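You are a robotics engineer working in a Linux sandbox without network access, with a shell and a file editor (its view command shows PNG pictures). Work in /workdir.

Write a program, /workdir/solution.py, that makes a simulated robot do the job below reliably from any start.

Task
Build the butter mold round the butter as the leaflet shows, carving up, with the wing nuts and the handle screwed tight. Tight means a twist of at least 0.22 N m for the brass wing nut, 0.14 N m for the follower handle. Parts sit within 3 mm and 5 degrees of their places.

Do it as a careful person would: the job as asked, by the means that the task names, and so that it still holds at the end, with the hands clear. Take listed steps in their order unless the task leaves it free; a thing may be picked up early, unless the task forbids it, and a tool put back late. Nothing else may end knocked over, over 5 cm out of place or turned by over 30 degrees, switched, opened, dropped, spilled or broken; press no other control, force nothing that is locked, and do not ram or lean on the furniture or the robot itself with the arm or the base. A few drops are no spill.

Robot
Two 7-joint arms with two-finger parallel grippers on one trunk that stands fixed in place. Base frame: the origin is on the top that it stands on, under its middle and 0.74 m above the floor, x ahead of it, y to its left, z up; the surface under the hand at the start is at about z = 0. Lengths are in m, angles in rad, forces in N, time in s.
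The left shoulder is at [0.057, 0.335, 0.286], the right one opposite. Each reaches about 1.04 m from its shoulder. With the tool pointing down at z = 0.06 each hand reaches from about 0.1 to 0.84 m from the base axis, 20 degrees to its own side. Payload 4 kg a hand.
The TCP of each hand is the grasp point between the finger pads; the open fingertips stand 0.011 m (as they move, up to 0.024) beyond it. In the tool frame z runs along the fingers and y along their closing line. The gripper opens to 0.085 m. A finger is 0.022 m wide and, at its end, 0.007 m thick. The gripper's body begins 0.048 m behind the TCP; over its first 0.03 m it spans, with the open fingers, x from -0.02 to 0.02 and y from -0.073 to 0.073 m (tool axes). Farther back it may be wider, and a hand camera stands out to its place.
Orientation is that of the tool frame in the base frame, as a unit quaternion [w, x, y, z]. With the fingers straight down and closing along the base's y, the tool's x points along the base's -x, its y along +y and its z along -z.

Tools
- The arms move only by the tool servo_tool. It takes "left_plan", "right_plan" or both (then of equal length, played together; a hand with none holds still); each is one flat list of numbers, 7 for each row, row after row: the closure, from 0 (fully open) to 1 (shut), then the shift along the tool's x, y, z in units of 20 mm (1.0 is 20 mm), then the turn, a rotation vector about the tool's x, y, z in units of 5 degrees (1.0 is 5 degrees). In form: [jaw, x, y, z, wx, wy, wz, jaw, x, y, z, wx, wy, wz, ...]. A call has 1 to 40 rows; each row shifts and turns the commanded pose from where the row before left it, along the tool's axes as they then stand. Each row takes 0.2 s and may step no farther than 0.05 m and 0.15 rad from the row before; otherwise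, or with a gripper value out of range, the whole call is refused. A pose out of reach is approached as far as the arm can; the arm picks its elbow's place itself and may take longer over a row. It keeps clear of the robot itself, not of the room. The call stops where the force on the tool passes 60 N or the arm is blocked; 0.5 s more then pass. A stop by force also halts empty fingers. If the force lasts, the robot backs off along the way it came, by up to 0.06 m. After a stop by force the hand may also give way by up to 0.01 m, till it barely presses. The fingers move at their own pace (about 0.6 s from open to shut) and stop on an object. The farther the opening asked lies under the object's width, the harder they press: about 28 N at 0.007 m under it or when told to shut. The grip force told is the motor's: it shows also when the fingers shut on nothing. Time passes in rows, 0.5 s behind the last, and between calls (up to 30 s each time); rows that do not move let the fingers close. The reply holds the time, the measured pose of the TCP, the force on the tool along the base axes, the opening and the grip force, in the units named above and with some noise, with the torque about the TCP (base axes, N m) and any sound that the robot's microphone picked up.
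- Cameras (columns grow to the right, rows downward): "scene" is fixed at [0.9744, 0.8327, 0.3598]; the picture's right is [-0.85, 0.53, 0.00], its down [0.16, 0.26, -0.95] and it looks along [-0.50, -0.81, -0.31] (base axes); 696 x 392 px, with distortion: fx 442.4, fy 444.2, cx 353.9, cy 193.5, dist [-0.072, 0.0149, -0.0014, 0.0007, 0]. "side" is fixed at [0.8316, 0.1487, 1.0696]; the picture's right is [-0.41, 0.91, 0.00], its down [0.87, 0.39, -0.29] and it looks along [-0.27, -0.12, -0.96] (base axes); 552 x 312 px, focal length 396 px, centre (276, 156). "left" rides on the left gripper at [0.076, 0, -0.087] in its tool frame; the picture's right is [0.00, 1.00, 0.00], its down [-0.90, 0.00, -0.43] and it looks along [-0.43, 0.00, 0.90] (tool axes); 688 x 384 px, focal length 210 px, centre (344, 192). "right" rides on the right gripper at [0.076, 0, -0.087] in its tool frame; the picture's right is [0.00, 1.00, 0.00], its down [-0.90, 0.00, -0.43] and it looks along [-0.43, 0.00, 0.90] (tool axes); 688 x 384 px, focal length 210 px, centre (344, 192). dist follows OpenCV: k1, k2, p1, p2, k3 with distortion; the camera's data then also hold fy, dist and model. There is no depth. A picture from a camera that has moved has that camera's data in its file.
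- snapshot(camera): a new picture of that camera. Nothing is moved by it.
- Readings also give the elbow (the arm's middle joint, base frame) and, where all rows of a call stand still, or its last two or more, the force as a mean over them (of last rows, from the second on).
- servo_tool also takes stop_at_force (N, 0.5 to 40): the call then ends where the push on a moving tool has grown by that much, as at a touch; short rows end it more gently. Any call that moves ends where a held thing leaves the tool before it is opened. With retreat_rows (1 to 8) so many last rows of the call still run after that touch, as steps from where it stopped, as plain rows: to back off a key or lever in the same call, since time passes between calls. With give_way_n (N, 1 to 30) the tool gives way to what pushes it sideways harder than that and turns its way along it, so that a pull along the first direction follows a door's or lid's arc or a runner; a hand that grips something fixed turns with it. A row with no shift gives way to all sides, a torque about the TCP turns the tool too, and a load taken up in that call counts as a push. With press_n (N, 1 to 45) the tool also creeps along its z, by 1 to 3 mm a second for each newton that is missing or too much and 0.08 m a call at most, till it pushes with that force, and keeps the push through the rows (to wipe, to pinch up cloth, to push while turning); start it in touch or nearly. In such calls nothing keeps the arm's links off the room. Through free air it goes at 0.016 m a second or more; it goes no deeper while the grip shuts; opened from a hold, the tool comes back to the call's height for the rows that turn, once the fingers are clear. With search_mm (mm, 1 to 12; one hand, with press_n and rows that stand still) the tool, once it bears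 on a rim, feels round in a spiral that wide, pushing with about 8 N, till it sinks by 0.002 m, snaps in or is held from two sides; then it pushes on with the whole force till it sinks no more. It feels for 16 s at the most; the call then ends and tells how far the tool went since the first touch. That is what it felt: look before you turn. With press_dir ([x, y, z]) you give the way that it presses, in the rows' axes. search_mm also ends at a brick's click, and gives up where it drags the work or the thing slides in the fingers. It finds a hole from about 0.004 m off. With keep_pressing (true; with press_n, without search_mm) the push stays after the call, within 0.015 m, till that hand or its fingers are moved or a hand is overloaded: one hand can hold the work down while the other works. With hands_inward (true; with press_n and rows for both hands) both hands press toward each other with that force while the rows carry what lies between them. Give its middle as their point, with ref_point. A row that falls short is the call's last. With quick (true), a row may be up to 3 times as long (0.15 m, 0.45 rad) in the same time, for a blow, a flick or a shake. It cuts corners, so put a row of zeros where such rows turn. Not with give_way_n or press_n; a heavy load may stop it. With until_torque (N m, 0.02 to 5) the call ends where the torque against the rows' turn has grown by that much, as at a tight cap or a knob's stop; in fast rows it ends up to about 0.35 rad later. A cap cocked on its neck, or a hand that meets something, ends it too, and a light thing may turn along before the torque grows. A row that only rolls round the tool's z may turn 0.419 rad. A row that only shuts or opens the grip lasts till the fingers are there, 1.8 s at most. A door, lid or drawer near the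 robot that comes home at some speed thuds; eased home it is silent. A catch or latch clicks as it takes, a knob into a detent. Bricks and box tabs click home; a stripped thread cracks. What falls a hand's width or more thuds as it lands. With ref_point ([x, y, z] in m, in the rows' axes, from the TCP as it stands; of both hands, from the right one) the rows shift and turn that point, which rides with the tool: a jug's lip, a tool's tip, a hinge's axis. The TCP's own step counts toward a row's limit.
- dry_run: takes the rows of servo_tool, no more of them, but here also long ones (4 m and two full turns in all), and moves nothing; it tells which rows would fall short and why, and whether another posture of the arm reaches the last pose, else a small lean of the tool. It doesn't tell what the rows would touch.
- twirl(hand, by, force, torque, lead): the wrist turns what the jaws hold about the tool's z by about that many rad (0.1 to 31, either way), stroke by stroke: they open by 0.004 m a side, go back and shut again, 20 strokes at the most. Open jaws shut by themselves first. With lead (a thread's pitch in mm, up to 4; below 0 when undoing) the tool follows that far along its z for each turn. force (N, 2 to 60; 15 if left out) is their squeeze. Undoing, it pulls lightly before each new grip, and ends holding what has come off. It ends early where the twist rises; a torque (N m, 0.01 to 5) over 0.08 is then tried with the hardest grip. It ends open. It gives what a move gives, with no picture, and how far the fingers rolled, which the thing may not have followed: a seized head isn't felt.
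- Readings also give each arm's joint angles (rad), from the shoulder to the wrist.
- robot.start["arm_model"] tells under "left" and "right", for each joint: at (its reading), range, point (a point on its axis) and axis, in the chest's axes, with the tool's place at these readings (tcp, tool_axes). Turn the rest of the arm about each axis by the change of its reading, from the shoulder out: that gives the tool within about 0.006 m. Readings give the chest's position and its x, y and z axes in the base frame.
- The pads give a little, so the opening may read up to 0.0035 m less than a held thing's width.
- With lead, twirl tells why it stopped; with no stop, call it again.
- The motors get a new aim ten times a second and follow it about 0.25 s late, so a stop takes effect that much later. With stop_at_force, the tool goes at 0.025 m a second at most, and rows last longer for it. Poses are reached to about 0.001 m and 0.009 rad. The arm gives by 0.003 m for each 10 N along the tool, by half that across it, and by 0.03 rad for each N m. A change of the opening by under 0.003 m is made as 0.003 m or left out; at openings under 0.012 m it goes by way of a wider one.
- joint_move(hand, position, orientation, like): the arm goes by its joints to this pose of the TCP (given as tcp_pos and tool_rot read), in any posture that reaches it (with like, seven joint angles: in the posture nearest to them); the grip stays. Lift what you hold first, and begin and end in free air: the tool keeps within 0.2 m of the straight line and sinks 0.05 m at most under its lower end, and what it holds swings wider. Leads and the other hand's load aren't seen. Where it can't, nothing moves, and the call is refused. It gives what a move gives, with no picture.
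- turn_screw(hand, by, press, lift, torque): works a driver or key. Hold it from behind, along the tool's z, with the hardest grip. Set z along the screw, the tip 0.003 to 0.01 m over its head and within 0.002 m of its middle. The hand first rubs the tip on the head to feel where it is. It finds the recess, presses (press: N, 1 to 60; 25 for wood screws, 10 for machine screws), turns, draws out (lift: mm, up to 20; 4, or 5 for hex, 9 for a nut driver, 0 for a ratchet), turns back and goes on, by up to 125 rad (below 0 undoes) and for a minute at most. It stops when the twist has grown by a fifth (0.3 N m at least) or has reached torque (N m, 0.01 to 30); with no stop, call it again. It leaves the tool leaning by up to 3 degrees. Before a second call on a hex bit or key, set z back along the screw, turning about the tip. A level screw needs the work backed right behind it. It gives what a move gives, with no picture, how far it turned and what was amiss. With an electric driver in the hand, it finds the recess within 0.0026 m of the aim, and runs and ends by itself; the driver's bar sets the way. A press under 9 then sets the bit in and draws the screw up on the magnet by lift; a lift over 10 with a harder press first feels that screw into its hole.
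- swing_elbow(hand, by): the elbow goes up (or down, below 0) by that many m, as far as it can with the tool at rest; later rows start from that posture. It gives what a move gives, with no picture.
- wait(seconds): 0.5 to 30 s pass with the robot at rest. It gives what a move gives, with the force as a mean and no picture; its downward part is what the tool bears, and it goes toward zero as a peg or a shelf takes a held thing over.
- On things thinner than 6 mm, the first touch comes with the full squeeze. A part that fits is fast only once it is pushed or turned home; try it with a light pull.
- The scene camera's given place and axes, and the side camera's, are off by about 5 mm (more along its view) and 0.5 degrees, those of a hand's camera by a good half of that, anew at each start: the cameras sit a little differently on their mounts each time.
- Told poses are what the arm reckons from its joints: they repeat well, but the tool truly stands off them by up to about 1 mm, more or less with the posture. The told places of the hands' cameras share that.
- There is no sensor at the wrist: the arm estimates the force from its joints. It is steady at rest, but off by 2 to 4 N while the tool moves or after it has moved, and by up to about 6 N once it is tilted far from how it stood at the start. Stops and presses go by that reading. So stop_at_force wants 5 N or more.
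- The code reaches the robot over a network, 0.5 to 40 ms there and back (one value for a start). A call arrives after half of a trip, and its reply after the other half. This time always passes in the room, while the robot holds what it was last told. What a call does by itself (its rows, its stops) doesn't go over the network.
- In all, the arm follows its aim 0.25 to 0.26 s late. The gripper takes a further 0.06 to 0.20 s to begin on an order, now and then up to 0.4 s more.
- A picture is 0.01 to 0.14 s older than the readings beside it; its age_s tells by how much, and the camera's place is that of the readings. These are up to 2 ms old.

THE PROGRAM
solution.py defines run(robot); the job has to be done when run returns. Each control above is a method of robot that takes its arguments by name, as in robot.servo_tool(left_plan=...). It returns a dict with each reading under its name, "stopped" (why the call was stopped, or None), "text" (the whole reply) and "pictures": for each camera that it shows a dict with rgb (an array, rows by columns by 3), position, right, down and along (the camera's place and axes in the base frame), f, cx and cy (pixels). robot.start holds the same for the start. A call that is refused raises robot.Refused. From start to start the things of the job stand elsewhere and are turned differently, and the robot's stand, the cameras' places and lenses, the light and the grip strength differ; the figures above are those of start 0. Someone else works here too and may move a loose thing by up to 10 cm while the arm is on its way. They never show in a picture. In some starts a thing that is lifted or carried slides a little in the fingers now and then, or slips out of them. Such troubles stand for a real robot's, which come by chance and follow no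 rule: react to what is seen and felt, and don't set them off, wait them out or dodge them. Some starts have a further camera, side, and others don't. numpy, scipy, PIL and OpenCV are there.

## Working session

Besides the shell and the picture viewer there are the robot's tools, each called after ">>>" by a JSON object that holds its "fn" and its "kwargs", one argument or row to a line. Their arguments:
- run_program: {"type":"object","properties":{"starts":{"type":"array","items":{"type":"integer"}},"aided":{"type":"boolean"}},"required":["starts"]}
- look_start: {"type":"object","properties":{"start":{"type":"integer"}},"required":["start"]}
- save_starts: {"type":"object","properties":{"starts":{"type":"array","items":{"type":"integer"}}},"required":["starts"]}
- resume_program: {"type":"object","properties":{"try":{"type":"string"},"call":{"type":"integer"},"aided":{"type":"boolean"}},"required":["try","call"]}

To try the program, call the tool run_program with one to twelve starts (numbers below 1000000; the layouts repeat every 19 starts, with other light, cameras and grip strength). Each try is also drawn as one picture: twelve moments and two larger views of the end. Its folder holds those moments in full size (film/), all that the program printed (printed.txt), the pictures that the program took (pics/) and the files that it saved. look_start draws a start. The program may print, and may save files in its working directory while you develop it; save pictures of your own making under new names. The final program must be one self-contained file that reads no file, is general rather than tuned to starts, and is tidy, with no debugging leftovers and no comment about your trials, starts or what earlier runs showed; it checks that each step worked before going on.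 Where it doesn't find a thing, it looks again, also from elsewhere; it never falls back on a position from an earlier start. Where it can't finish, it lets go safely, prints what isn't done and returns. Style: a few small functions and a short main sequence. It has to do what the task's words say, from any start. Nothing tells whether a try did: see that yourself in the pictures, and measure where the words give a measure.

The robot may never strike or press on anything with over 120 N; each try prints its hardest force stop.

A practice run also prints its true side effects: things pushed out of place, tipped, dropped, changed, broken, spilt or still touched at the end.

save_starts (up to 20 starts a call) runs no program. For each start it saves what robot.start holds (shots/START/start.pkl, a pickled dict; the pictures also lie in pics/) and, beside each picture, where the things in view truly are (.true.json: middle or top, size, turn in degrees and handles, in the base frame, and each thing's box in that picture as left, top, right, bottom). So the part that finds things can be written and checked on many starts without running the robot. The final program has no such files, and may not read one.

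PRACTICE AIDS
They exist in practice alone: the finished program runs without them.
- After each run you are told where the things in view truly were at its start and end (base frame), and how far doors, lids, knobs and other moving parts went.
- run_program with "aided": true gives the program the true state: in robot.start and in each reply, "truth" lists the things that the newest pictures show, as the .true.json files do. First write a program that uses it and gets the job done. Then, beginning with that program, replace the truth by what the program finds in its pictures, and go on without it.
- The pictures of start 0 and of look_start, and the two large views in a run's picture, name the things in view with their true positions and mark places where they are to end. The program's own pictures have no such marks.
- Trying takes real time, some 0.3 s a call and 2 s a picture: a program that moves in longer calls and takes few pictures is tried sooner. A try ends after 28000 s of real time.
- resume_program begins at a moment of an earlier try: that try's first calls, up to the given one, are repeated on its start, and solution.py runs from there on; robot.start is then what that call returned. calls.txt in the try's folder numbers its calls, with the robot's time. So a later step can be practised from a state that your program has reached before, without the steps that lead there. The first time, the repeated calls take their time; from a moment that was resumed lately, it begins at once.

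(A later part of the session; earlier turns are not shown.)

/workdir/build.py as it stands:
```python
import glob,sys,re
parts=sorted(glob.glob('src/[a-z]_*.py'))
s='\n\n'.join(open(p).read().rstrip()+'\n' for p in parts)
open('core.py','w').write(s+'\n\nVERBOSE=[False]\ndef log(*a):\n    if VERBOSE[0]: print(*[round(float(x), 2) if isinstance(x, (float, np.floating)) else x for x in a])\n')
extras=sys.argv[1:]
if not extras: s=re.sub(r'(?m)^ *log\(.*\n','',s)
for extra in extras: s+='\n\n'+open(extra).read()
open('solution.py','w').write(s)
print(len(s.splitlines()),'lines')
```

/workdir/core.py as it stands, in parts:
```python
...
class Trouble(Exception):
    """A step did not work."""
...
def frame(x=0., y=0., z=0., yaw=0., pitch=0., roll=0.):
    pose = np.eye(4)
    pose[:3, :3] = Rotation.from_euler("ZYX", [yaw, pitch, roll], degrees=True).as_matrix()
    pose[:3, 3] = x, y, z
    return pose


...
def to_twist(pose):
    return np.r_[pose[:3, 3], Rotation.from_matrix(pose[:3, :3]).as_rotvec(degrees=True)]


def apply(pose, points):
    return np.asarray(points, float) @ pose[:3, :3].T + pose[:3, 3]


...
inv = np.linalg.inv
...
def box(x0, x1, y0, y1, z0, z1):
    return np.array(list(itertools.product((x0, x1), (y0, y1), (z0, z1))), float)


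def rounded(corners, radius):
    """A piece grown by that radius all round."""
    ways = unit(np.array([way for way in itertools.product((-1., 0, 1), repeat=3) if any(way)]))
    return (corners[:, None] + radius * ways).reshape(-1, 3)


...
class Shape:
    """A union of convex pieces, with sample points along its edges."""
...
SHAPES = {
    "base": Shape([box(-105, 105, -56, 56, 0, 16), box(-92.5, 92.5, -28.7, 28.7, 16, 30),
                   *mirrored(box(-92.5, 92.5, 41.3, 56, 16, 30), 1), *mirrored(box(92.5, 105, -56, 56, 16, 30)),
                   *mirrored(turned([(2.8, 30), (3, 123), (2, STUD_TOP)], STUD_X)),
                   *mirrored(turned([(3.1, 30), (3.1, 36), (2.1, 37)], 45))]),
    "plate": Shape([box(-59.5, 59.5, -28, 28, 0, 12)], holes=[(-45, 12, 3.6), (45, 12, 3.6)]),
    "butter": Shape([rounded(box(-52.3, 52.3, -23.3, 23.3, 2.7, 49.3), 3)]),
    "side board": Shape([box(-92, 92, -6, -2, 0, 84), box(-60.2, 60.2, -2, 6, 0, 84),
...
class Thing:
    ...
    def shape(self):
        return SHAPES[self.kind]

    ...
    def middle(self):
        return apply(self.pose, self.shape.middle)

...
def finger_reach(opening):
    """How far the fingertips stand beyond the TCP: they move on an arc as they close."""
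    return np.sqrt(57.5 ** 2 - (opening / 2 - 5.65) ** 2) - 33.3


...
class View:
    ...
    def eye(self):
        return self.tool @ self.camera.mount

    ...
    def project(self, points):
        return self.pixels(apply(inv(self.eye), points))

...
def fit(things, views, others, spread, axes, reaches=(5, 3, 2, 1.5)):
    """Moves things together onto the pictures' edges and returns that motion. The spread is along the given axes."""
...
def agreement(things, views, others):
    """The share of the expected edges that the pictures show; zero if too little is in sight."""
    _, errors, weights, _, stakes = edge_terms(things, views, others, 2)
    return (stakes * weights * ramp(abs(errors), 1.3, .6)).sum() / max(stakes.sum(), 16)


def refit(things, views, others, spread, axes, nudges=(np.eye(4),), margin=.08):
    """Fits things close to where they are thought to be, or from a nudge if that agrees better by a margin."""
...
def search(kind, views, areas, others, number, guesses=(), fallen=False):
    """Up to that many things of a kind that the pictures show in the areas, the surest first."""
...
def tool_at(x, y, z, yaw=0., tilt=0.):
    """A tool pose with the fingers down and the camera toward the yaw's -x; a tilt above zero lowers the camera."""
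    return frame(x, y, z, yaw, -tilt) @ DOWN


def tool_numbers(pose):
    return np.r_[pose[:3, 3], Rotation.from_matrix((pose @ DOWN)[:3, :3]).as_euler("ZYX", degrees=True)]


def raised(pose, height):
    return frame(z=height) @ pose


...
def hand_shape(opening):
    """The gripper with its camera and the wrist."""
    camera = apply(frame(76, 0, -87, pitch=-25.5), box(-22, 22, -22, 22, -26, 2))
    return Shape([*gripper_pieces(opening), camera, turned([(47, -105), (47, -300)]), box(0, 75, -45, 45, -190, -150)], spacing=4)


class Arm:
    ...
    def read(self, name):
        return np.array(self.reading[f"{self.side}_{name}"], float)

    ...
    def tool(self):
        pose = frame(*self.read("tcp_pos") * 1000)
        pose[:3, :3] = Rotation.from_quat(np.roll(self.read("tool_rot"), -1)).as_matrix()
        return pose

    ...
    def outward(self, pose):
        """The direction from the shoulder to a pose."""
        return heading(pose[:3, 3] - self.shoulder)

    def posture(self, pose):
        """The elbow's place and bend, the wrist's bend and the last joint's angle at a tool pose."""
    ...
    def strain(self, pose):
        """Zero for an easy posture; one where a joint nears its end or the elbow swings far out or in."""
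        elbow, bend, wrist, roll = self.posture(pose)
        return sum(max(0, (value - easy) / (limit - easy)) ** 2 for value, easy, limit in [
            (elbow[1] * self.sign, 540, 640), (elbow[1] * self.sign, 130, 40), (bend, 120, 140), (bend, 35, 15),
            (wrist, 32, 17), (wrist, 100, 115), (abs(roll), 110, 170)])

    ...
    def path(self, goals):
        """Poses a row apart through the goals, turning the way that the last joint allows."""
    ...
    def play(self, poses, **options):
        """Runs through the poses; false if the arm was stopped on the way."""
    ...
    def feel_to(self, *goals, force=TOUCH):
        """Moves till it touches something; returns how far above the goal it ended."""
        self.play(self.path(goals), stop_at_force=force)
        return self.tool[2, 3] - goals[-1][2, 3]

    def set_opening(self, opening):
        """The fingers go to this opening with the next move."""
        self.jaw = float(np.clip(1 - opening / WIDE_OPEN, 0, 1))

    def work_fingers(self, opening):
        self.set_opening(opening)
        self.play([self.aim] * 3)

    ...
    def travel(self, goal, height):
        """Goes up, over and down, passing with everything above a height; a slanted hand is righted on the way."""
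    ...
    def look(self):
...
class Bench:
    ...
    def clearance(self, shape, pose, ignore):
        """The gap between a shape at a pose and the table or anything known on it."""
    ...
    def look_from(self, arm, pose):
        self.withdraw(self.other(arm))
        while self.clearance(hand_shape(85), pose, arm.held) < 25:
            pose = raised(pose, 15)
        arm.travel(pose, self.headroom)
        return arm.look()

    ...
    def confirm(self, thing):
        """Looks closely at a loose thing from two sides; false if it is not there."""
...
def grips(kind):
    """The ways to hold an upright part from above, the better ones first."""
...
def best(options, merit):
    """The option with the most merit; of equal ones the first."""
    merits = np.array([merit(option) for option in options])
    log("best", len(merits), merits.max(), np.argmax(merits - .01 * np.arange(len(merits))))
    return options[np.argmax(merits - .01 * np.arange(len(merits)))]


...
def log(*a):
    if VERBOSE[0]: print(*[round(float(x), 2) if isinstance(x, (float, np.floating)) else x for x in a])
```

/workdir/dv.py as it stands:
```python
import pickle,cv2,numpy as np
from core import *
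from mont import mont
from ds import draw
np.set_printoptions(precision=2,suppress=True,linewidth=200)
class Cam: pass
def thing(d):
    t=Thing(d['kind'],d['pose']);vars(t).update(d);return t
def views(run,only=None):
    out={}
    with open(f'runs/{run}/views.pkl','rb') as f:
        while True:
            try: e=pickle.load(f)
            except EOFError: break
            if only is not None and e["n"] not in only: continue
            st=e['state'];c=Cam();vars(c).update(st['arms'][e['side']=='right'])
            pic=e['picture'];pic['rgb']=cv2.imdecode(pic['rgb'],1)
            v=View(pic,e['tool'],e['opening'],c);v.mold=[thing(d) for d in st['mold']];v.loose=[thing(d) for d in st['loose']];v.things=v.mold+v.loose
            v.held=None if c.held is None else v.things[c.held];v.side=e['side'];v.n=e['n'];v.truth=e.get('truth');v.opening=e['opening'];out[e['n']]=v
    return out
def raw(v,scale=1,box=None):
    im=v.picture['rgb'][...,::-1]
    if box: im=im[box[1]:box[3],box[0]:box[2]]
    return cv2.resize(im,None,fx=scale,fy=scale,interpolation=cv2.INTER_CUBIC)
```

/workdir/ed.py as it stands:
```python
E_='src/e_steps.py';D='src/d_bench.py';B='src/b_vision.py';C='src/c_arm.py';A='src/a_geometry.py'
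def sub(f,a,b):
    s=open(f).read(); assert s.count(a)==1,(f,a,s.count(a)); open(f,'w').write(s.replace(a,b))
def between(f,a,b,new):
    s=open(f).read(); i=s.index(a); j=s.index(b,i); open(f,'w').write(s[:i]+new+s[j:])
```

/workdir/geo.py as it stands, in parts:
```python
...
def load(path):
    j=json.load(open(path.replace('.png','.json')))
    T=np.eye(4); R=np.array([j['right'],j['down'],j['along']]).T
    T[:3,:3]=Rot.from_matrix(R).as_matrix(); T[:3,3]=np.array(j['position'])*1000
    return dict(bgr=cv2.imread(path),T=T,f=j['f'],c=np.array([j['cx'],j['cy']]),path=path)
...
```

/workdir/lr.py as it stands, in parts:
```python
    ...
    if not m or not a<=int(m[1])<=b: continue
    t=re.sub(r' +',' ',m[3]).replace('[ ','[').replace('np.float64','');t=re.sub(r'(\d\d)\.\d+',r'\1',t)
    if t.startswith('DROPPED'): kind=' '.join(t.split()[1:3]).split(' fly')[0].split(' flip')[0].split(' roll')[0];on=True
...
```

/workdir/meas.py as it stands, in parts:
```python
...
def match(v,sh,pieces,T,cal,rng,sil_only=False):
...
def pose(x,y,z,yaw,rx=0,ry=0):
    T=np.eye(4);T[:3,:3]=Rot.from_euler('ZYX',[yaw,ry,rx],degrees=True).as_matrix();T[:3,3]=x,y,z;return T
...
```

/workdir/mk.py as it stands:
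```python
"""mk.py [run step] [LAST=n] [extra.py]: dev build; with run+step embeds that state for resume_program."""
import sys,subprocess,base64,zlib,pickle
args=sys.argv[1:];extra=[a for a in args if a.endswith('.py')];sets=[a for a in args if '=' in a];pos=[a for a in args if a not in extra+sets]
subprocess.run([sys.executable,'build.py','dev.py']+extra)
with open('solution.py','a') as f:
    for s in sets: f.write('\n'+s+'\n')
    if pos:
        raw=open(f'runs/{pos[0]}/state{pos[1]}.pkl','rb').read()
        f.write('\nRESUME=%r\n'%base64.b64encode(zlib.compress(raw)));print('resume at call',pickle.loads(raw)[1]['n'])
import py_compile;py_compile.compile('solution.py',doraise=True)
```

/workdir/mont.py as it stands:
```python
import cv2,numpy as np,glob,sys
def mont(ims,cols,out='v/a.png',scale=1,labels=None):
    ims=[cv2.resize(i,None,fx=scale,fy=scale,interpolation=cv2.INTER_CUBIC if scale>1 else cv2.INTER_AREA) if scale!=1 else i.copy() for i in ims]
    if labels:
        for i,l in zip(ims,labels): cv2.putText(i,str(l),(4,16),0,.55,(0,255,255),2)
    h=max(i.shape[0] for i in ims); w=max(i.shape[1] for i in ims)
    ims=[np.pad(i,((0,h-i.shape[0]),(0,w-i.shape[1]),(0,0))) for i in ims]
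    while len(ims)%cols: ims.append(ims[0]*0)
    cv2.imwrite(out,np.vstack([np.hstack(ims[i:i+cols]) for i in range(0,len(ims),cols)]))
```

View /workdir/runs/038_start302/film.png

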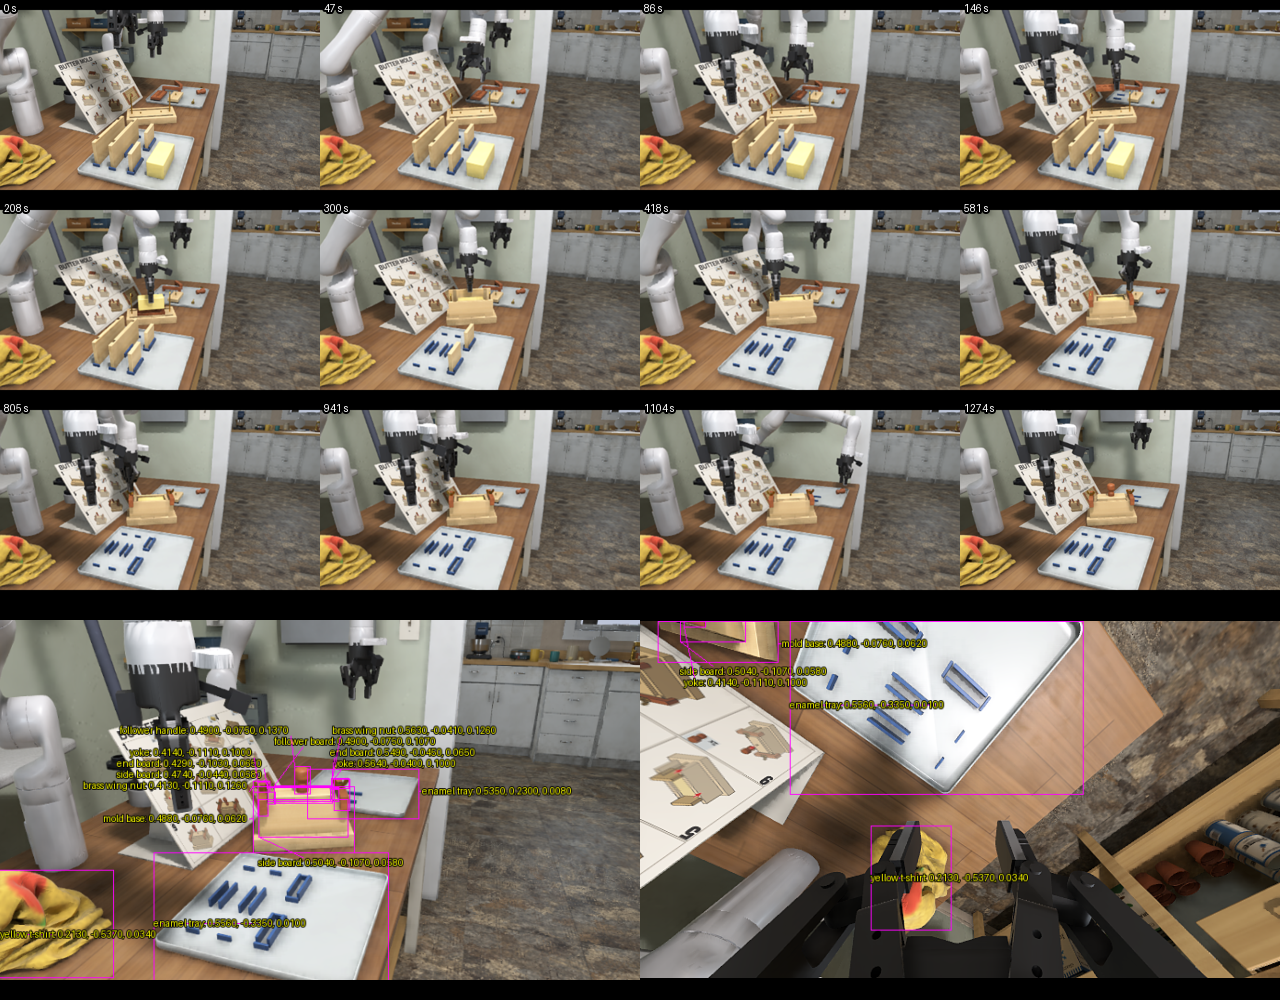

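```bash
cd /workdir && cat > /tmp/h.py <<'E'
import re,sys
for s in range(300,308):
    kind=None;out={}
    for l in open(f'runs/038_start{s}/log.txt'):
        t=re.sub(r' +',' ',l.strip()).replace('[ ','[').replace(' ]',']').split(' ',2)[2]
        m=re.match(r'pick ([a-z ]+) \[',t)
        if m and m[1]!='gap': kind=m[1]
        if t.startswith('held') and kind in sys.argv[1:]:
            v=re.search(r'\[(.*)\]',t)[1].split()
            out.setdefault(kind,[]).append('(%s %s p%s)'%(v[0],v[2],v[4]))
    print(s,' | '.join(k+' '+' '.join(v) for k,v in out.items()))
E
python /tmp/h.py butter follower plate; python /tmp/h.py "side board" yoke "end board"; for s in 302 305; do awk '$1>=563 && $1<=600' runs/038_start$s/log.txt | grep -v "trials\|best\|top" | sed 's/  */ /g' | cut -c1-150; done
```

```text
300 plate (-0.36 0.13 p-0.1) (0.07 0.06 p0.08) | butter (-0.48 1.04 p0.04) (-0.07 0.22 p0.24) | follower (-0.51 -0.3 p0.54) (-0.23 0.01 p0.06)
301 plate (-0.29 0.21 p0.37) (0. 0.34 p0.4) | butter (-0.95 5.83 p-1.4) (0.32 -0.04 p-0.18) | follower (0.24 -0.13 p-0.05) (-0.03 0.18 p-0.11)
302 plate (0.01 -0. p-0.08) (0.22 -0.34 p0.12) | butter (-0.54 7.07 p-1.66) (0.3 0. p-0.3) | follower (0.71 3.04 p-0.04) (-0.05 0.28 p-0.19)
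303 plate (-0.5 0.02 p-0.03) (0.12 -0.02 p-0.06) | butter (-0.81 2.42 p1.) (-0.11 0.2 p-0.01) | follower (-0.23 -0.24 p0.15) (0.01 -0.02 p-0.31)
304 plate (-0.53 -0.23 p-0.11) (-0.02 0.16 p-0.12) | butter (-0.95 1.83 p0.06) (0.13 1.2 p0.35) | follower (0.91 0.25 p-0.22) (-0.08 0.08 p-0.08)
305 plate (-0.31 -0.35 p-0.12) (0.04 -0.09 p-0.08) | butter (-0.64 0.39 p-0.49) (0.17 0.6 p0.05) | follower (-0.29 0.06 p-0.06) (0.01 0.08 p-0.21)
306 plate (0.18 0.24 p-0.09) (0.26 -0.22 p0.1) | butter (-0.65 2.37 p-0.07) (0.2 0.61 p0.41) | follower (-0.31 0.17 p0.13) (-0.01 0.18 p-0.17)
307 plate (0.23 -0.67 p-0.14) (0.03 -0.04 p0.03) | butter (-0.73 -0.13 p-0.22) (-0.02 0.54 p0.09) | follower (0.08 -0.72 p-0.1) (0.02 -0.01 p-0.17)
300 side board (0.04 0.22 p-0.03) (0.23 -0.03 p0.62) (-0.15 0.12 p0.52) (-0.23 -0.35 p-0.08) | end board (-1.14 4.63 p2.17) (-0.41 0.5 p-0.83) (-0.11 0.25 p0.34) (-1.02 1.57 p0.06) | yoke (-0.04 -0.17 p0.12) (-0.07 0.14 p0.04)
301 side board (-0.37 0.09 p-0.13) (-0.06 -0.21 p0.2) (0.1 0.25 p0.32) (-0.04 -0.19 p-0.2) | end board (0.3 0.44 p-0.19) (0.01 0.01 p-0.13) (0.39 2.09 p-0.51) (-0.39 0.63 p0.02) | yoke (-0.01 6.95 p1.23) (-0.27 0.43 p-0.16)
302 side board (-0.54 0.23 p-0.15) (-0.04 -0.07 p0.05) (-0.39 0.49 p0.07) (-0.06 -0.08 p0.14) | end board (-0.65 0.06 p-0.24) (0.08 0.07 p-0.05) (0.59 5.6 p-0.05) (-0.01 0.06 p0.02) | yoke (-0.03 0.35 p-0.03) (0.86 0.53 p0.11)
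303 side board (0.4 0.04 p-0.1) (-0.11 -0.27 p0.11) (0.73 0.07 p-0.12) (0.03 -0.21 p0.21) | end board (0.28 0.4 p-0.31) (-0.04 -0.02 p-0.02) (0.34 0.36 p-0.22) (-0.11 -0.07 p-0.13) | yoke (0.48 0.3 p-0.06) (-0.64 0.35 p0.17)
304 side board (-0.06 -0.01 p0.14) (0.21 -0.11 p0.1) (-0.46 0.05 p0.27) (-0.13 0.14 p0.01) | end board (-0.65 0.15 p-0.37) (0.11 -0.01 p0.08) (-0.31 0.16 p0.14) (-0.23 0.06 p0.03) | yoke (0.09 -0.16 p-0.07) (0.35 0.13 p-0.23)
305 side board (0.35 -0.05 p-0.05) (-0.01 -0.04 p-0.01) (-0.64 0.18 p-0.04) (0.04 -0.23 p0.27) | end board (0.24 0.11 p-0.26) (0.08 -0.1 p-0.04) (-0.05 0.24 p-0.) (-0.1 0.2 p-0.11) | yoke (-0.1 0.63 p0.14) (-0.66 0.63 p0.15)
306 side board (-0.15 0.38 p-0.25) (0.03 -0.07 p-0.03) (-0.2 0.24 p0.1) (-0.07 0.03 p0.03) | end board (-2.28 2.94 p0.73) (0.16 -0.09 p-0.02) (-0.13 0.48 p-0.36) (-0.02 0.09 p-0.21) | yoke (-0.4 0.48 p0.03) (-0.13 0.28 p-0.02)
307 side board (-0.11 0.54 p-0.14) (-0.13 -0.22 p-0.06) (0.11 0.09 p-0.29) (-0.03 -0.11 p0.01) | end board (-2.33 2.81 p0.9) (-0.08 -0.02 p-0.09) (-0.45 0.7 p-0.07) (-0.23 -0.01 p-0.37) | yoke (-0. 0.44 p0.01) (-0.2 -0.1 p0.04)
563 976 found follower 0.91 [530.86 175.5 25.1 ] 90.08 0.04
563 976 confirm [530.86 175.49 11.87 -0.05 0. 90.08] 0.89
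563 976 fetch follower 4
566 983 pick follower [530.96 175.54 11.88 -0.05 0. 89.95] [ 0.05 -0.1 0.01 0. 0. -0.13] 0.86
568 986 pick gap -0.66 [-0.25 -0.35 0.66 0.05 0.05 -0.05]
569 988 width 56.1 34.5
587 1010 found follower 0.96 [532.73 174.98 24.84] 91.14 0.88
587 1010 found follower 0.35 [533.93 175.74 56.25] 91.51 6.53
587 1010 found follower 0.2 [353.05 77.82 25.19] -90.5 94.21
593 1054 found follower 0.87 [532.89 175.13 25.45] 91.11 0.05
593 1054 confirm [532.89 175.12 11.87 -0.05 -0. 91.11] 0.83
593 1054 fetch follower 4
596 1061 pick follower [532.7 175.32 12. -0.05 -0. 90.98] [ 0.2 0.19 0.13 0. -0. -0.13] 0.91
598 1064 pick gap -1.18 [ 0.12 0.68 1.18 -0.36 0.13 0.09]
599 1066 width 56.1 34.2
565 1015 pick follower [479.97 175.41 11.69 -0.03 0.01 89.88] [ 0.27 -0.29 -0.17 0. 0. -0.14] 0.93
567 1019 pick gap -0.46 [-0.08 0.56 0.46 -0.26 -0.11 0.04]
568 1020 width 56.0 26.2
586 1044 mold [-0.21 0.06 0.19 -0.01 0. -0.04] 0.78
586 1044 found follower 0.92 [477.69 175.71 24.49] -90.13 1.12
586 1044 found follower 0.34 [476.98 173.29 51.29] 89.72 7.08
586 1044 found follower 0.26 [301.92 88.75 27.03] -89.93 97.82
592 1086 found follower 0.93 [477.52 175.82 24.79] 89.97 0.04
592 1086 confirm [477.52 175.81 11.87 -0.04 -0. 89.97] 0.93
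592 1086 fetch follower 4
595 1093 pick follower [477.69 175.95 11.78 -0.04 -0. 89.83] [ 0.13 -0.16 -0.09 0. 0. -0.13] 0.83
597 1096 pick gap -0.36 [-0.44 -0.32 0.36 -0.19 -0.03 -0.17]
598 1098 width 56.0 27.2
```

```bash
cd /workdir && for s in 300 301 302 303 304 305 306 307; do awk '$1>=78 && $1<=113' runs/038_start$s/log.txt | grep -E "confirm|pick butter|lowered|mold" | sed 's/  */ /g' | cut -c1-130 | tail -7 | grep -v "^[0-9]* [0-9]* mold"; done; python - <<'E'
import pickle
with open('runs/038_start300/views.pkl','rb') as f:
    for i in range(8): e=pickle.load(f)
print([t for t in e['truth'] if 'butter b' in t['name']])
E
```

```text
89 184 confirm [ 575. -310.41 4.11 0. 0.08 110.16] 0.76
92 192 pick butter [ 575.12 -309.53 1.95 -0.01 0.09 110.29] [ 0.79 -0.42 -2.16 -0. 0.01 0.14] 1.0
108 217 lowered -3.27 0.35 [ 1.4 0.3 -0.4]
85 176 confirm [ 607.53 -249.95 4.06 0.01 0.01 115.41] 0.68
88 183 pick butter [ 607.71 -248.96 1.87 0. 0.01 115.77] [ 0.81 -0.59 -2.19 -0.01 0.01 0.36] 0.98
104 208 lowered -3.16 4.09 [-0.5 0.7 -1. ]
85 176 confirm [ 635.75 -366.86 4.08 0.04 0.05 89.57] 0.73
88 183 pick butter [ 636.07 -365.88 1.78 0.04 0.05 90.06] [ 0.98 -0.32 -2.3 0. 0. 0.49] 0.99
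104 209 lowered -3.03 5.88 [ 0.5 0.6 -2.5]
85 176 confirm [ 575.16 -358.79 4.11 -0. 0.07 104.24] 0.85
88 183 pick butter [ 575.09 -358.19 2.6 -0.02 0.09 104.41] [ 0.59 -0.08 -1.51 -0. 0.02 0.16] 0.92
102 204 lowered -4.26 0.46 [0.3 0.6 0.5]
112 217 confirm [ 416.55 -295.6 3.89 -0.02 0.04 93.44] 0.8
85 176 confirm [ 616.82 -376.43 4.08 0.03 0.04 71.15] 0.88
88 184 pick butter [ 617.3 -375.55 3.75 0.03 0.04 71.45] [ 0.99 -0.17 -0.34 -0. 0. 0.3 ] 0.93
104 210 lowered -3.81 1.59 [ 0.6 -0.6 1.3]
85 177 confirm [ 568.52 -346.96 4.09 0.04 0.06 89.96] 0.8
88 185 pick butter [ 568.62 -345.92 2.72 0.03 0.07 90.24] [ 1.04 -0.1 -1.37 -0. 0.01 0.29] 0.97
102 207 lowered -2.26 0.53 [-0.5 1.1 1. ]
112 221 confirm [ 423.61 -347.26 3.84 -0.01 -0.03 90.21] 0.85
85 178 confirm [ 585.66 -360.14 4.09 0.05 0.06 85.98] 0.66
88 185 pick butter [ 586. -359.33 2.36 0.04 0.06 86.04] [ 0.83 -0.28 -1.73 -0. 0. 0.06] 0.92
104 210 lowered -4.7 0.75 [ 1. -0.3 -0.4]
85 175 confirm [ 635.76 -334.34 4.09 -0.02 0.03 12.98] 0.72
88 180 pick butter [ 635.28 -333.9 2.23 -0.02 0.01 13.22] [-0.37 0.53 -1.85 -0. -0.01 0.24] 0.92
104 203 lowered -2.41 0.48 [-2. 0. -0.1]
[{'name': 'butter block', 'centre': [0.575, -0.31, 0.03], 'size': [0.11, 0.052, 0.052], 'yaw': 110.0, 'tilt': 0, 'foot_top_z': [0.004, 0.056]}]
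```

```bash
cd /workdir && grep -n "def rounded" -A6 src/a_geometry.py && cat > /tmp/t.py <<'E'
from dv import *
import core,re
data=[]
for s in range(300,308):
    run=f'038_start{s}';L=open(f'runs/{run}/log.txt').read()
    n=int(re.search(r'(\d+) \d+ pick butter',L)[1]); ns=int(re.search(r'(\d+) \d+ sits butter',L)[1])
    V=views(run,only=range(78,ns+1));ks=sorted(V)
    data.append((V,n,ns,[k for k in ks if k<n][-2:],[k for k in ks if n<k<ns]))
for r,grow in [(3,.3),(3,0),(4,.3),(5,.3),(6,.3),(4,0),(5,0)]:
    SHAPES['butter']=Shape([rounded(box(-55-grow+r,55+grow-r,-26-grow+r,26+grow-r,r-grow,52+grow-r),r)])
    res=[]
    for V,n,ns,conf,held in data:
        v=V[n];t0=[t for t in v.things if t.kind=='butter'][0];t=Thing('butter',t0.pose.copy());oth=[o for o in v.things if o is not t0]
        cv=[V[k] for k in conf]
        fit([t],cv,oth,(30,30,3,.15,.15,20),frame(*t.middle));zc=t.pose[2,3];sc=agreement([t],cv,oth);t.pose[2,3]=4
        was=t.pose;s1=refit([t],[v],oth,(3,3,.3,.015,.015,3),frame(*t.middle))
        d=inv(v.tool)[:3,:3]@(t.middle-apply(was,t.shape.middle))
        # held
        h=V[held[-1]];th=Thing('butter',h.held.pose.copy());o2=[o for o in h.things if o is not h.held];w=th.middle
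        axes=h.tool@frame(z=finger_reach(h.opening)-5);s2=refit([th],[h],o2,(1,.15,1,.05,.5,.1),axes)
        d2=inv(h.tool)[:3,:3]@(th.middle-w)
        res.append([zc,sc,d[0],d[2],s1,d2[0],d2[2],s2])
    print(r,grow,np.mean(res,0),np.std(res,0))
E
OMP_NUM_THREADS=1 timeout 500 python - < /tmp/t.py
```

```text
76:def rounded(corners, radius):
77-    """A piece grown by that radius all round."""
78-    ways = unit(np.array([way for way in itertools.product((-1., 0, 1), repeat=3) if any(way)]))
79-    return (corners[:, None] + radius * ways).reshape(-1, 3)
80-
81-
82-def turned(profile, x=0.):
3 0.3 [ 3.3   0.83 -0.81  1.6   0.96  0.23  0.11  0.69] [0.34 0.07 0.21 0.57 0.03 0.32 0.83 0.08]
3 0 [ 4.22  0.89  0.01  0.09  0.95  0.63 -0.54  0.69] [0.36 0.07 0.12 0.09 0.04 0.14 0.4  0.08]
4 0.3 [ 4.1   0.88 -0.2   0.2   0.96  0.64 -0.38  0.71] [0.32 0.07 0.1  0.09 0.03 0.16 0.4  0.08]
5 0.3 [ 4.87  0.89  0.25 -0.14  0.96  1.21 -1.5   0.77] [0.31 0.07 0.15 0.11 0.03 0.28 0.71 0.06]
6 0.3 [ 5.61  0.86  0.77 -0.85  0.92  1.68 -2.44  0.79] [0.34 0.07 0.4  0.74 0.04 0.32 0.66 0.06]
4 0 [ 4.95  0.89  0.43 -0.22  0.96  1.21 -1.63  0.76] [0.36 0.08 0.19 0.1  0.04 0.23 0.66 0.06]
5 0 [ 5.76  0.84  1.07 -1.34  0.94  1.77 -2.64  0.81] [0.4  0.08 0.42 0.82 0.02 0.32 0.7  0.07]
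```

```bash
cd /workdir && python - <<'E'
from ed import *
sub(A,'box(-52.3, 52.3, -23.3, 23.3, 2.7, 49.3)','box(-52, 52, -23, 23, 3, 49)')
E
awk '$1>=404 && $1<=470' runs/038_start303/log.txt | grep -v "trials\|top\|   at\|mold" | sed 's/  */ /g;s/np.float64//g' | sed -E 's/([0-9]\.[0-9][0-9])[0-9]+/\1/g' | cut -c1-170; echo; awk '$1>=417 && $1<=520' runs/038_start304/log.txt | grep -v "trials\|top\|   at\|mold" | sed 's/  */ /g;s/np.float64//g' | sed -E 's/([0-9]\.[0-9][0-9])[0-9]+/\1/g'| cut -c1-170
```

```text
404 687 sits wing nut [ 0.1 -0.06 0. -0. 0. -0.06] 0.58
404 687 STEP 10
410 701 found wing nut 0.57 [376.37 399.84 11.08] -22.91 94.51
410 701 confirm [380.36 408.97 12.46 94.72 -12.33 -24.61] 0.54
410 701 fetch wing nut -79.16
410 701 best 3 -11.4 2
410 701 best 14 -5.29 9
413 706 pick wing nut [380.56 407.25 10.71 88.42 1.56 -36.16] [ 1.11 -1.47 1.64 -8.23 -0.33 -14.87] 0.73
415 710 pick gap 5.53 [-0.23 -0.25 -5.53 0.32 -0.06 -0.12]
415 710 SETBACK the fingers met something at the wing nut
423 724 found wing nut 0.64 [374.09 398.13 11.97] -24.52 87.18
423 724 confirm [378.04 407.3 12.09 89.18 -0.25 -36.85] 0.59
423 724 fetch wing nut -69.32
423 724 best 3 -11.01 2
423 724 best 14 -6.12 7
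426 728 pick wing nut [378.14 407.32 12.1 89.33 1.5 -37.63] [ 0.08 0.04 -0.06 -0.19 0.59 -1.6 ] 0.66
428 733 pick gap -1.65 [-0.55 -0.25 1.65 -0.16 0.03 -0.27]
430 735 width 34.7 32.6
434 740 best 60 4.0 0
434 740 set down at 0.0 [560. 340. 11.75 15.7 119.27 119.27] [563.62 353.52 26.61 75. 0. 0. ] (array([361.62, 346.14, 576.39]), (93.53), (40.07), (107.09))
436 749 down gap 0.69 [-0.67 1.26 -1.28 1.62 1.26 1.28 0.96] [0.37 0.58 0.42]
444 761 found wing nut 0.59 [562.4 348.52 12.45] 166.41 90.94
444 761 confirm [560. 338.81 11.88 -3.44 114.83 108.85] 0.58
444 761 fetch wing nut -73.32
444 761 best 3 3.5 0
447 766 pick wing nut [559.58 338.36 11.69 -5.6 112.76 108.52] [ 0.34 -0.11 -0.54 -1.09 -0.27 -2.17] 0.62
449 770 pick gap -1.11 [-0.34 -0.22 1.19 -0.01 -0.05 -0.18]
451 772 width 34.7 32.4
455 778 best 60 3.89 0
455 778 set down at 0.0 [580. 200. 6.46 19.54 -5.24 -29.69] [585.81 210.06 22.54 60. 60. -0. ] (array([442.35, 502.65, 311.26]), (45.04), (91.42), (120.47))
457 788 down gap 2.33 [-0.48 1.77 -1.61 0.78 0.71 1.71 1.78] [0.42 0.53 0.21]
465 803 found wing nut 0.83 [579.36 198.62 14.75] 129.88 0.0
465 803 confirm [579.36 198.62 3.82 0. -0. 129.88] 0.73
465 803 fetch wing nut 4
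465 803 best 2 4.0 0
468 810 pick wing nut [579.47 198.7 3.81 0. -0. 128.73] [-0.01 -0.13 -0.01 -0. -0. -1.15] 0.71
470 814 pick gap -0.3 [ 0.46 0.07 0.3 0.16 -0.2 -0.19]

417 751 sits wing nut [ 0.01 0.21 0. 0. -0. 0.28] 0.86
417 751 STEP 10
423 765 found wing nut 0.62 [633.14 326.52 5.34] -109.54 87.42
423 765 confirm [642.55 323.16 4.89 54.95 -82.08 -83.02] 0.62
423 765 fetch wing nut -59.88
423 765 best 3 -1.45 1
423 765 best 14 1.68 7
426 772 pick wing nut [640.87 322.56 5.12 66.64 -74.87 -99.7 ] [ 1.14 0.12 1.39 -3.18 -2.6 -18.14] 0.72
428 776 pick gap 5.52 [-0.53 -1.1 -5.52 0.09 -0.13 -0.11]
428 776 SETBACK the fingers met something at the wing nut
436 788 found wing nut 0.69 [633.13 325.48 10.9 ] -116.44 83.07
436 788 confirm [ 642.18 321.39 11.64 66.24 -75.44 -103.24] 0.54
436 788 fetch wing nut -50.99
436 788 best 3 1.34 1
439 795 pick wing nut [642.25 322.2 12.74 71.04 -80.89 -99.12] [-1.04 0.8 0.4 6.26 1.61 -0.33] 0.69
441 800 pick gap -1.97 [ 0.32 0.44 1.94 -0.06 0.15 -0.19]
443 802 width 28.1 0.8
443 802 SETBACK the fingers did not close on the wing nut
471 840 found tray 0.74 [534.59 279.41 7.11] -179.84 0.17
471 840 found tray 0.65 [ 544.89 -301.27 5.34] 177.09 0.13
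471 840 found follower 0.77 [529.68 224.49 24.69] 90.17 0.16
471 840 found follower 0.32 [329.91 -78.71 30.44] -88.83 80.82
471 840 found follower 0.27 [ 624.85 -202.3 21.74] 177.19 0.03
471 840 found handle 0.76 [500.07 448.41 17.51] 78.03 82.39
471 840 found wing nut 0.83 [636.5 331.61 9.99] -114.28 115.07
471 840 found handle 0.76 [500.07 448.41 17.51] 78.03 82.39
471 840 found wing nut 0.83 [636.5 331.61 9.99] -114.28 115.07
478 882 found wing nut 0.65 [635.85 331.29 11.36] -119.48 115.89
478 882 confirm [ 643.85 327.18 15.53 62.05 -113.14 -66.89] 0.64
478 882 fetch wing nut -172.55
478 882 best 1 0.66 0
481 889 pick wing nut [ 643.61 327.35 16. 63.26 -116.11 -65.05] [ 0.02 0.55 0.07 2.93 -0.93 -0.08] 0.78
483 893 pick gap -5.33 [ 0.48 1.41 5.31 -0.03 -0.2 -0.26]
485 896 width 35.7 22.6
489 903 best 60 4.0 0
489 903 set down at 0.0 [480. 340. 10.43 58. 0. 0. ] [480. 334.19 32.96 90. 25. -0. ] (array([303.45, 532.94, 564.07]), (107.44), (35.43), (104.09))
491 912 down gap -2.03 [-0.2 0.77 0.17 1.89 -0.78 0.81 2.54] [0.35 0.39 0.59]
499 925 found wing nut 0.68 [482.77 332.79 11.55] 0.8 90.36
499 925 confirm [482.65 342.79 11.8 89.75 11.98 -10.81] 0.66
499 925 fetch wing nut -69.28
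499 925 best 3 3.5 0
502 933 pick wing nut [482.68 343.09 11.88 89.97 14.45 -14.75] [ 0.02 0.07 -0.3 0.7 -0.86 -4.05] 0.92
504 937 pick gap -1.2 [-0.43 0.32 1.29 0.07 -0.15 0.16]
506 940 width 34.8 17.0
510 946 best 60 4.0 0
510 946 set down at 0.0 [640. 200. 6.46 19.89 -2.62 -14.85] [643.01 211.23 22.54 75. 60. -0. ] (array([430.61, 528.3 , 303.06]), (45.96), (81.13), (112.21))
512 956 down gap 2.38 [-0.26 1.4 -0.14 0.81 -0.76 1.56 2.3 ] [0.46 0.44 0.36]
520 970 found wing nut 0.83 [639.83 198.37 14.14] 147.44 0.01
520 970 confirm [639.83 198.37 3.82 -0. -0.01 147.44] 0.81
520 970 fetch wing nut 4
520 970 best 2 4.0 0
```

```bash
cd /workdir; cat x_drop.py | cut -c1-200 | sed -n 1,200p | grep -n "141" ; grep -n "def nut\|def rim" -A40 x_drop.py | cut -c1-200 | head -60; ls runs | grep 141; awk '$1>=50' runs/037_start141/log.txt | grep -v "trials\|top" | sed 's/  */ /g' | cut -c1-170 | head -30
```

```text
031_start141
034_start141
035_start141
036_start141
037_start141
51 86 calibrated [-0.45 0.25 -0.07 0.18 -0.02 0.2 ] [509.88 -0.36 -0.19 -0. 0.02 26.82] [np.float64(0.95), np.float64(0.97), np.float64(0.96), np.float64(0.97)]
51 86 found tray 0.73 [534.83 280.42 7.08] -179.96 0.23
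51 86 found tray 0.63 [ 553.89 -300.67 5.81] 176.43 0.2
51 86 found plate 0.9 [434.58 224.63 17.04] 90.01 0.06
51 86 found follower 0.79 [529.97 224.86 23.9 ] 90.12 0.01
51 86 found follower 0.31 [ 438.86 -244.92 26.83] 87.41 0.03
51 86 found follower 0.23 [ 578.79 -252.58 25.74] 86.88 0.04
51 86 found side board 0.75 [ 444.34 -295.44 45.32] 86.59 0.05
51 86 found side board 0.73 [ 499.4 -297.52 45.38] 86.71 0.05
51 86 found end board 0.69 [ 562.59 -240.21 42.4 ] 86.23 0.05
51 86 found end board 0.51 [ 443.33 -302.9 50.22] 86.29 0.04
51 86 found yoke 0.85 [514.99 449.88 15.65] 13.18 0.3
51 86 found yoke 0.78 [474.49 332.16 19.61] 0.12 0.32
51 86 found handle 0.92 [593.98 330.47 19.11] -41.66 85.82
51 86 found handle 0.43 [436.88 276.3 16.87] 90.88 78.49
51 86 found handle 0.37 [437.64 178.35 16.98] 100.1 85.54
51 86 found butter 0.44 [534.33 218.81 25.44] 89.94 0.02
51 86 found butter 0.22 [ 436.22 -264.26 30.28] 86.71 0.1
51 86 found butter 0.2 [636.97 247.21 32.86] 90.0 0.01
51 86 found wing nut 0.74 [630.68 419.14 14.31] 134.72 0.01
51 86 found wing nut 0.5 [629.91 198.25 10.03] 91.87 0.0
51 86 found wing nut 0.33 [ 619.29 -321.76 12.53] 84.86 0.0
51 86 found wing nut 0.32 [ 622.07 -273.78 11.6 ] 86.41 0.0
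51 86 found end board 0.63 [ 555.5 -361.16 37.17] 86.79 0.01
51 86 found end board 0.35 [ 610.51 -307.11 34.33] 86.78 0.09
51 86 found yoke 0.85 [514.99 449.88 15.65] 13.18 0.3
51 86 found butter 0.58 [ 643.21 -306.36 29.4 ] 86.66 0.04
51 86 found butter 0.32 [684.38 621.13 31.11] 70.94 0.01
51 86 STEP 1
57 129 found wing nut 0.7 [630.99 418.52 14.88] 135.06 0.0
```

```bash
cd /workdir && cat > /tmp/t.py <<'E'
from dv import *
V=views('037_start141',only=range(50,75))
ims=[]
for n,v in V.items():
    nuts=[t for t in v.truth if 'nut' in t['name']]
    for t in nuts:
        c=np.array(t['centre'])*1000
        if np.linalg.norm(c-v.eye[:3,3])<260:
            u=v.project(c[None])[0].astype(int)
            if 45<u[0]<640 and 45<u[1]<340:
                print(n,c,t['yaw'],t['tilt'],t.get('foot_top_z'),[(tt['centre'],tt['yaw']) for tt in v.truth if 'tray' in tt['name'] and tt['centre'][1]>0])
                ims.append(raw(v,4,(u[0]-45,u[1]-45,u[0]+45,u[1]+45)))
cv2.imwrite('v/a.png',np.hstack(ims[:4]))
E
OMP_NUM_THREADS=1 timeout 500 python - < /tmp/t.py
```

```text
54 [631. 418.  15.] -45.0 0 [0.005, 0.025] [([0.535, 0.28, 0.008], 90.0)]
57 [631. 418.  15.] -45.0 0 [0.005, 0.025] [([0.535, 0.28, 0.008], 90.0)]
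```

View /workdir/v/a.png

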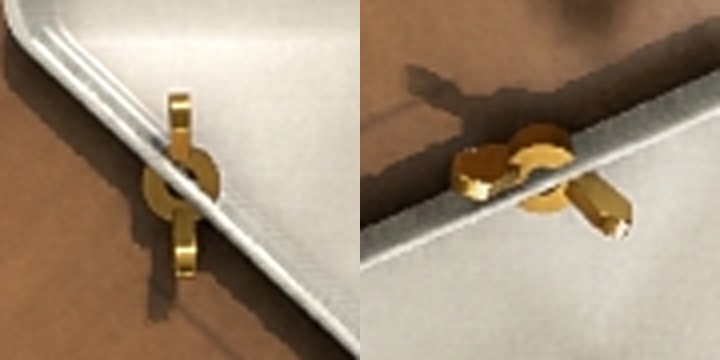

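```bash
cd /workdir && cat > x_rim.py <<'E'
def TR(arm, what=""):
    arm.robot.snapshot(camera=arm.side)
    log("TR", what, [(t["name"][:6], np.round(np.array(t["centre"]) * 1000).tolist(), t["yaw"], t["tilt"]) for t in _T[0] if t["centre"][1] > .27 and ("nut" in t["name"] or "tray" in t["name"])])
def SCRIPT(b, k):
    if k: return
    L, R = b.arms
    nut = max((t for t in b.loose if t.kind == "wing nut"), key=lambda t: t.middle[1])
    b.confirm(nut)
    grip = best(grips("wing nut"), lambda g: -L.strain(nut.pose @ g.pose) - L.strain(nut.pose @ frame(yaw=-45) @ g.pose))
    tool = raised(nut.pose @ grip.pose, 1)
    L.set_opening(20)
    b.look_from(L, raised(tool, 45))
    log("gap", L.feel_to(raised(tool, 15), tool), tool_numbers(tool))
    L.work_fingers(0); log("w", L.opening, L.read("finger_force"))
    spot = np.array([545., 380, 4])
    yaw = R.outward(frame(*spot)) + 180
    opts = [frame(*spot) @ tool_at(0, 0, 0, yaw + t, s) @ frame(z=-finger_reach(0)) for t, s in [(0, 45), (0, -45), (180, 45), (180, -45)]]
    for o in opts: log("opt", o[:3, 2], (o @ R.told_mount)[:3, 3], R.posture(o), R.strain(o), b.clearance(hand_shape(0), raised(o, 12), None))
    press = max(opts, key=lambda o: min(4, b.clearance(hand_shape(0), raised(o, 12), None)) - R.strain(o))
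    R.work_fingers(0)
    R.travel(raised(press, 60), b.headroom + 40)
    gap = R.feel_to(raised(press, 25), raised(press, -5))
    R.play([raised(R.aim, -4)] * 3); log("press", gap, R.read("force"), R.tool[:3, 3])
    TR(L, "start")
    start = L.aim
    def go(up, turn, n=3):
        goal = raised(start, up) @ frame(yaw=turn)
        L.play(L.path([goal]) + [goal])
        off = to_twist(inv(start) @ L.tool)
        log("go", up, turn, "z", -off[2], "turn", off[5], "F", L.read("force"), "T", L.read("torque"), "w", L.opening, L.read("finger_force"), "R", R.robot and 0, L.reading["right_force"], L.reading["stopped"])
    for turn in (15, 30, 45): go(0, turn)
    TR(L, "turned")
    for i, up in enumerate(np.arange(2, 22, 2.)):
        go(up, 75 if i % 2 == 0 else 15)
        if i % 2: TR(L, up)
        if L.opening < 2: break
    L.look()
    TR(L, "end")
    raise Trouble("end")
E
python mk.py 037_start141 1 LAST=3 x_rim.py
```

```text
1871 lines
resume at call 51
```

>>> {"fn": "resume_program", "kwargs": {
  "try": "037_start141",
  "call": 51,
  "aided": true
}}

```text
start 141: the program ran to its end; ended at 132 s after 26 calls; force stops 0; side effects: butter tray is still touched; mold nut is still touched; picture: runs/039_start141/film.png
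truly, at the start (base frame, m): mold base middle [0.51, 0.0, 0.062], turned 27.0 degrees; carved plate middle [0.435, 0.225, 0.018], turned 90.0 degrees; butter block middle [0.643, -0.306, 0.03], turned 87.0 degrees; side board middle [0.444, -0.294, 0.046], turned 87.0 degrees; end board middle [0.555, -0.361, 0.039], turned 87.0 degrees; yoke middle [0.475, 0.332, 0.02], turned 90.0 degrees; side board middle [0.499, -0.297, 0.046], turned 87.0 degrees; end board middle [0.562, -0.241, 0.039], turned 87.0 degrees; yoke middle [0.516, 0.449, 0.016], turned -77.0 degrees; follower board middle [0.53, 0.225, 0.025], turned 90.0 degrees; brass wing nut middle [0.63, 0.195, 0.014], turned 90.0 degrees; brass wing nut middle [0.631, 0.418, 0.015], turned -45.0 degrees; follower handle middle [0.595, 0.33, 0.019], turned 48.0 degrees; butter mold leaflet middle [0.245, -0.04, 0.133], turned 88.0 degrees; enamel tray middle [0.554, -0.301, 0.01], turned 87.0 degrees; enamel tray middle [0.535, 0.28, 0.008], turned 90.0 degrees
truly, at the end (base frame, m): mold base middle [0.51, 0.0, 0.062], turned 27.0 degrees; carved plate middle [0.354, 0.463, 0.018], turned 35.0 degrees; butter block middle [0.643, -0.306, 0.03], turned 87.0 degrees; side board middle [0.444, -0.294, 0.046], turned 87.0 degrees; end board middle [0.555, -0.361, 0.039], turned 87.0 degrees; yoke middle [0.453, 0.466, 0.02], turned 20.0 degrees; side board middle [0.499, -0.297, 0.046], turned 87.0 degrees; end board middle [0.562, -0.241, 0.039], turned 87.0 degrees; yoke middle [0.568, 0.53, 0.016], turned -147.0 degrees; follower board middle [0.412, 0.379, 0.025], turned 39.0 degrees; brass wing nut middle [0.451, 0.282, 0.014], turned 38.0 degrees; brass wing nut middle [0.627, 0.419, 0.015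], turned -97.0 degrees; follower handle middle [0.559, 0.351, 0.019], turned -70.0 degrees; enamel tray middle [0.458, 0.408, 0.008], turned 38.0 degrees; oven tray middle [0.502, 0.135, -0.306], turned 90.0 degrees
FAILED Trouble('end')
[]
```

```bash
cd /workdir; grep -v "trials\|top" runs/039_start141/log.txt | sed 's/  */ /g;s/np.float64//g' | sed -E 's/([0-9]\.[0-9][0-9])[0-9]+/\1/g' | cut -c1-220; tail -16 runs/039_start141/calls.log | cut -c1-220
```

```text
51 0 STEP 1
57 99 found wing nut 0.7 [630.98 418.7 15.09] 135.26 0.0
57 99 confirm [630.98 418.7 3.82 -0. -0. 135.26] 0.59
57 99 best 2 0.0 0
61 108 gap -0.01 [630.98 418.7 39.91 135.26 0. -0. ]
62 109 w 4.0 30.8
62 109 opt [-0.4 -0.58 -0.71] [619.62 489.95 28.55] (array([294.12, 12.42, 268.34]), (0.0), (132.59), (-2.30e-16)) 10.29 6.82
62 109 opt [ 0.4 0.58 -0.71] [530.87 359.92 136.88] (array([277.19, -12.38, 443.07]), (62.25), (4.64), (-6.20e-16)) 5.03 0.03
62 109 opt [ 0.4 0.58 -0.71] [470.38 270.05 28.55] (array([277.19, -12.38, 443.07]), (62.25), (4.64), (179.99)) 6.39 -3.47
62 109 opt [-0.4 -0.58 -0.71] [559.13 400.08 136.88] (array([294.12, 12.42, 268.34]), (1.20e-06), (132.59), (179.99)) 11.65 6.82
66 121 press 12.28 [-1.1 -1.2 5.8] [534.7 367.1 28.1]
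67 121 TR start [('brass ', [631.0, 418.0, 15.0], -45.0, 0), ('enamel', [535.0, 280.0, 8.0], 90.0, 0)]
68 123 go 0 15 z 0.19 turn 13.92 F [ 0.2 -5.1 -1.4] T [ 0.23 -0.18 0.87] w 8.4 33.9 R 0 [0.0, 1.3, 5.3] None
69 124 go 0 30 z 0.39 turn 28.84 F [ 3.5 -4.2 0.7] T [0.31 0.14 0.85] w 12.1 33.6 R 0 [-0.6, 2.2, 5.4] None
70 125 go 0 45 z 0.29 turn 44.45 F [ 2.5 -2.4 -0.5] T [ 0.16 -0.04 0.39] w 4.3 30.1 R 0 [-0.7, 3.5, 3.8] None
71 125 TR turned [('brass ', [632.0, 416.0, 15.0], -88.0, 0), ('enamel', [467.0, 379.0, 8.0], 47.0, 0)]
72 127 go 2.0 75 z 1.09 turn 74.68 F [-1.8 -3.1 0.2] T [ 0.21 -0.11 0.44] w 6.5 32.7 R 0 [0.1, 2.6, 4.7] None
74 130 TR 4.0 [('brass ', [451.0, 282.0, 14.0], 38.0, 0), ('brass ', [627.0, 419.0, 15.0], -97.0, 0), ('enamel', [458.0, 408.0, 8.0], 38.0, 0)]
77 131 TR end [('brass ', [451.0, 282.0, 14.0], 38.0, 0), ('brass ', [627.0, 419.0, 15.0], -97.0, 0), ('enamel', [458.0, 408.0, 8.0], 38.0, 0)]
77 131 Traceback (most recent call last):
 File "solution.py", line 1822, in run
 STEPS[i](bench)
 ~~~~~~~~^^^^^^^
 File "solution.py", line 1818, in <lambda>
 if "SCRIPT" in globals(): STEPS = STEPS[:1] + [lambda b, k=k: SCRIPT(b, k) for k in range(8)]
 ~~~~~~^^^^^^
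 File "solution.py", line 1871, in SCRIPT
 raise Trouble("end")
<run_path>.Trouble: end

62 servo_tool {'left_plan': 3} p [631.5 418.3  40. ] F [-1.0, -2.4, 2.5] T [0.14, -0.03, 0.02] w 4.0 30.8 q7 0.876 
63 servo_tool {'right_plan': 3} p [ 479.3 -450.3  248.6] F [-1.2, 2.4, 1.5] T [-0.46, -0.14, 0.08] w 0.0 27.1 q7 0.84 
64 servo_tool {'right_plan': 27} p [534.2 366.7  82.7] F [-0.4, -1.3, 1.3] T [-0.02, 0.22, 0.29] w 0.0 26.9 q7 -0.424 
65 servo_tool {'right_plan': 2, 'stop_at_force': 6} p [534.6 367.1  28.2] F [-0.3, 1.1, 2.1] T [-0.07, 0.12, 0.19] w 0.0 26.8 q7 -0.45 STOP stopped in row 2 (right hand): the force on the tool changed by as much as was a
66 servo_tool {'right_plan': 3} p [534.7 367.1  28.1] F [-1.1, -1.2, 5.8] T [-0.18, 0.19, 0.24] w 0.0 23.8 q7 -0.45 
67 snapshot {'camera': 'left'} 
68 servo_tool {'left_plan': 4} p [632.1 417.   40.1] F [0.2, -5.1, -1.4] T [0.23, -0.18, 0.87] w 8.4 33.9 q7 1.072 
69 servo_tool {'left_plan': 4} p [632.1 418.1  40.3] F [3.5, -4.2, 0.7] T [0.31, 0.14, 0.85] w 12.1 33.6 q7 1.292 
70 servo_tool {'left_plan': 4} p [631.6 418.6  40.2] F [2.5, -2.4, -0.5] T [0.16, -0.04, 0.39] w 4.3 30.1 q7 1.508 
71 snapshot {'camera': 'left'} 
72 servo_tool {'left_plan': 6} p [630.7 418.2  41. ] F [-1.8, -3.1, 0.2] T [0.21, -0.11, 0.44] w 6.5 32.7 q7 1.958 
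73 servo_tool {'left_plan': 10} p [632.7 417.7  45.3] F [0.0, -2.7, -1.3] T [0.34, 0.0, 0.01] w 0.0 27.2 q7 1.08 STOP stopped in row 10 (left hand): the held thing left the tool; the commanded pose is now the measured on
74 snapshot {'camera': 'left'} 
75 wait {'seconds': 0.5} 
76 snapshot {'camera': 'left'} 
77 snapshot {'camera': 'left'} 
```

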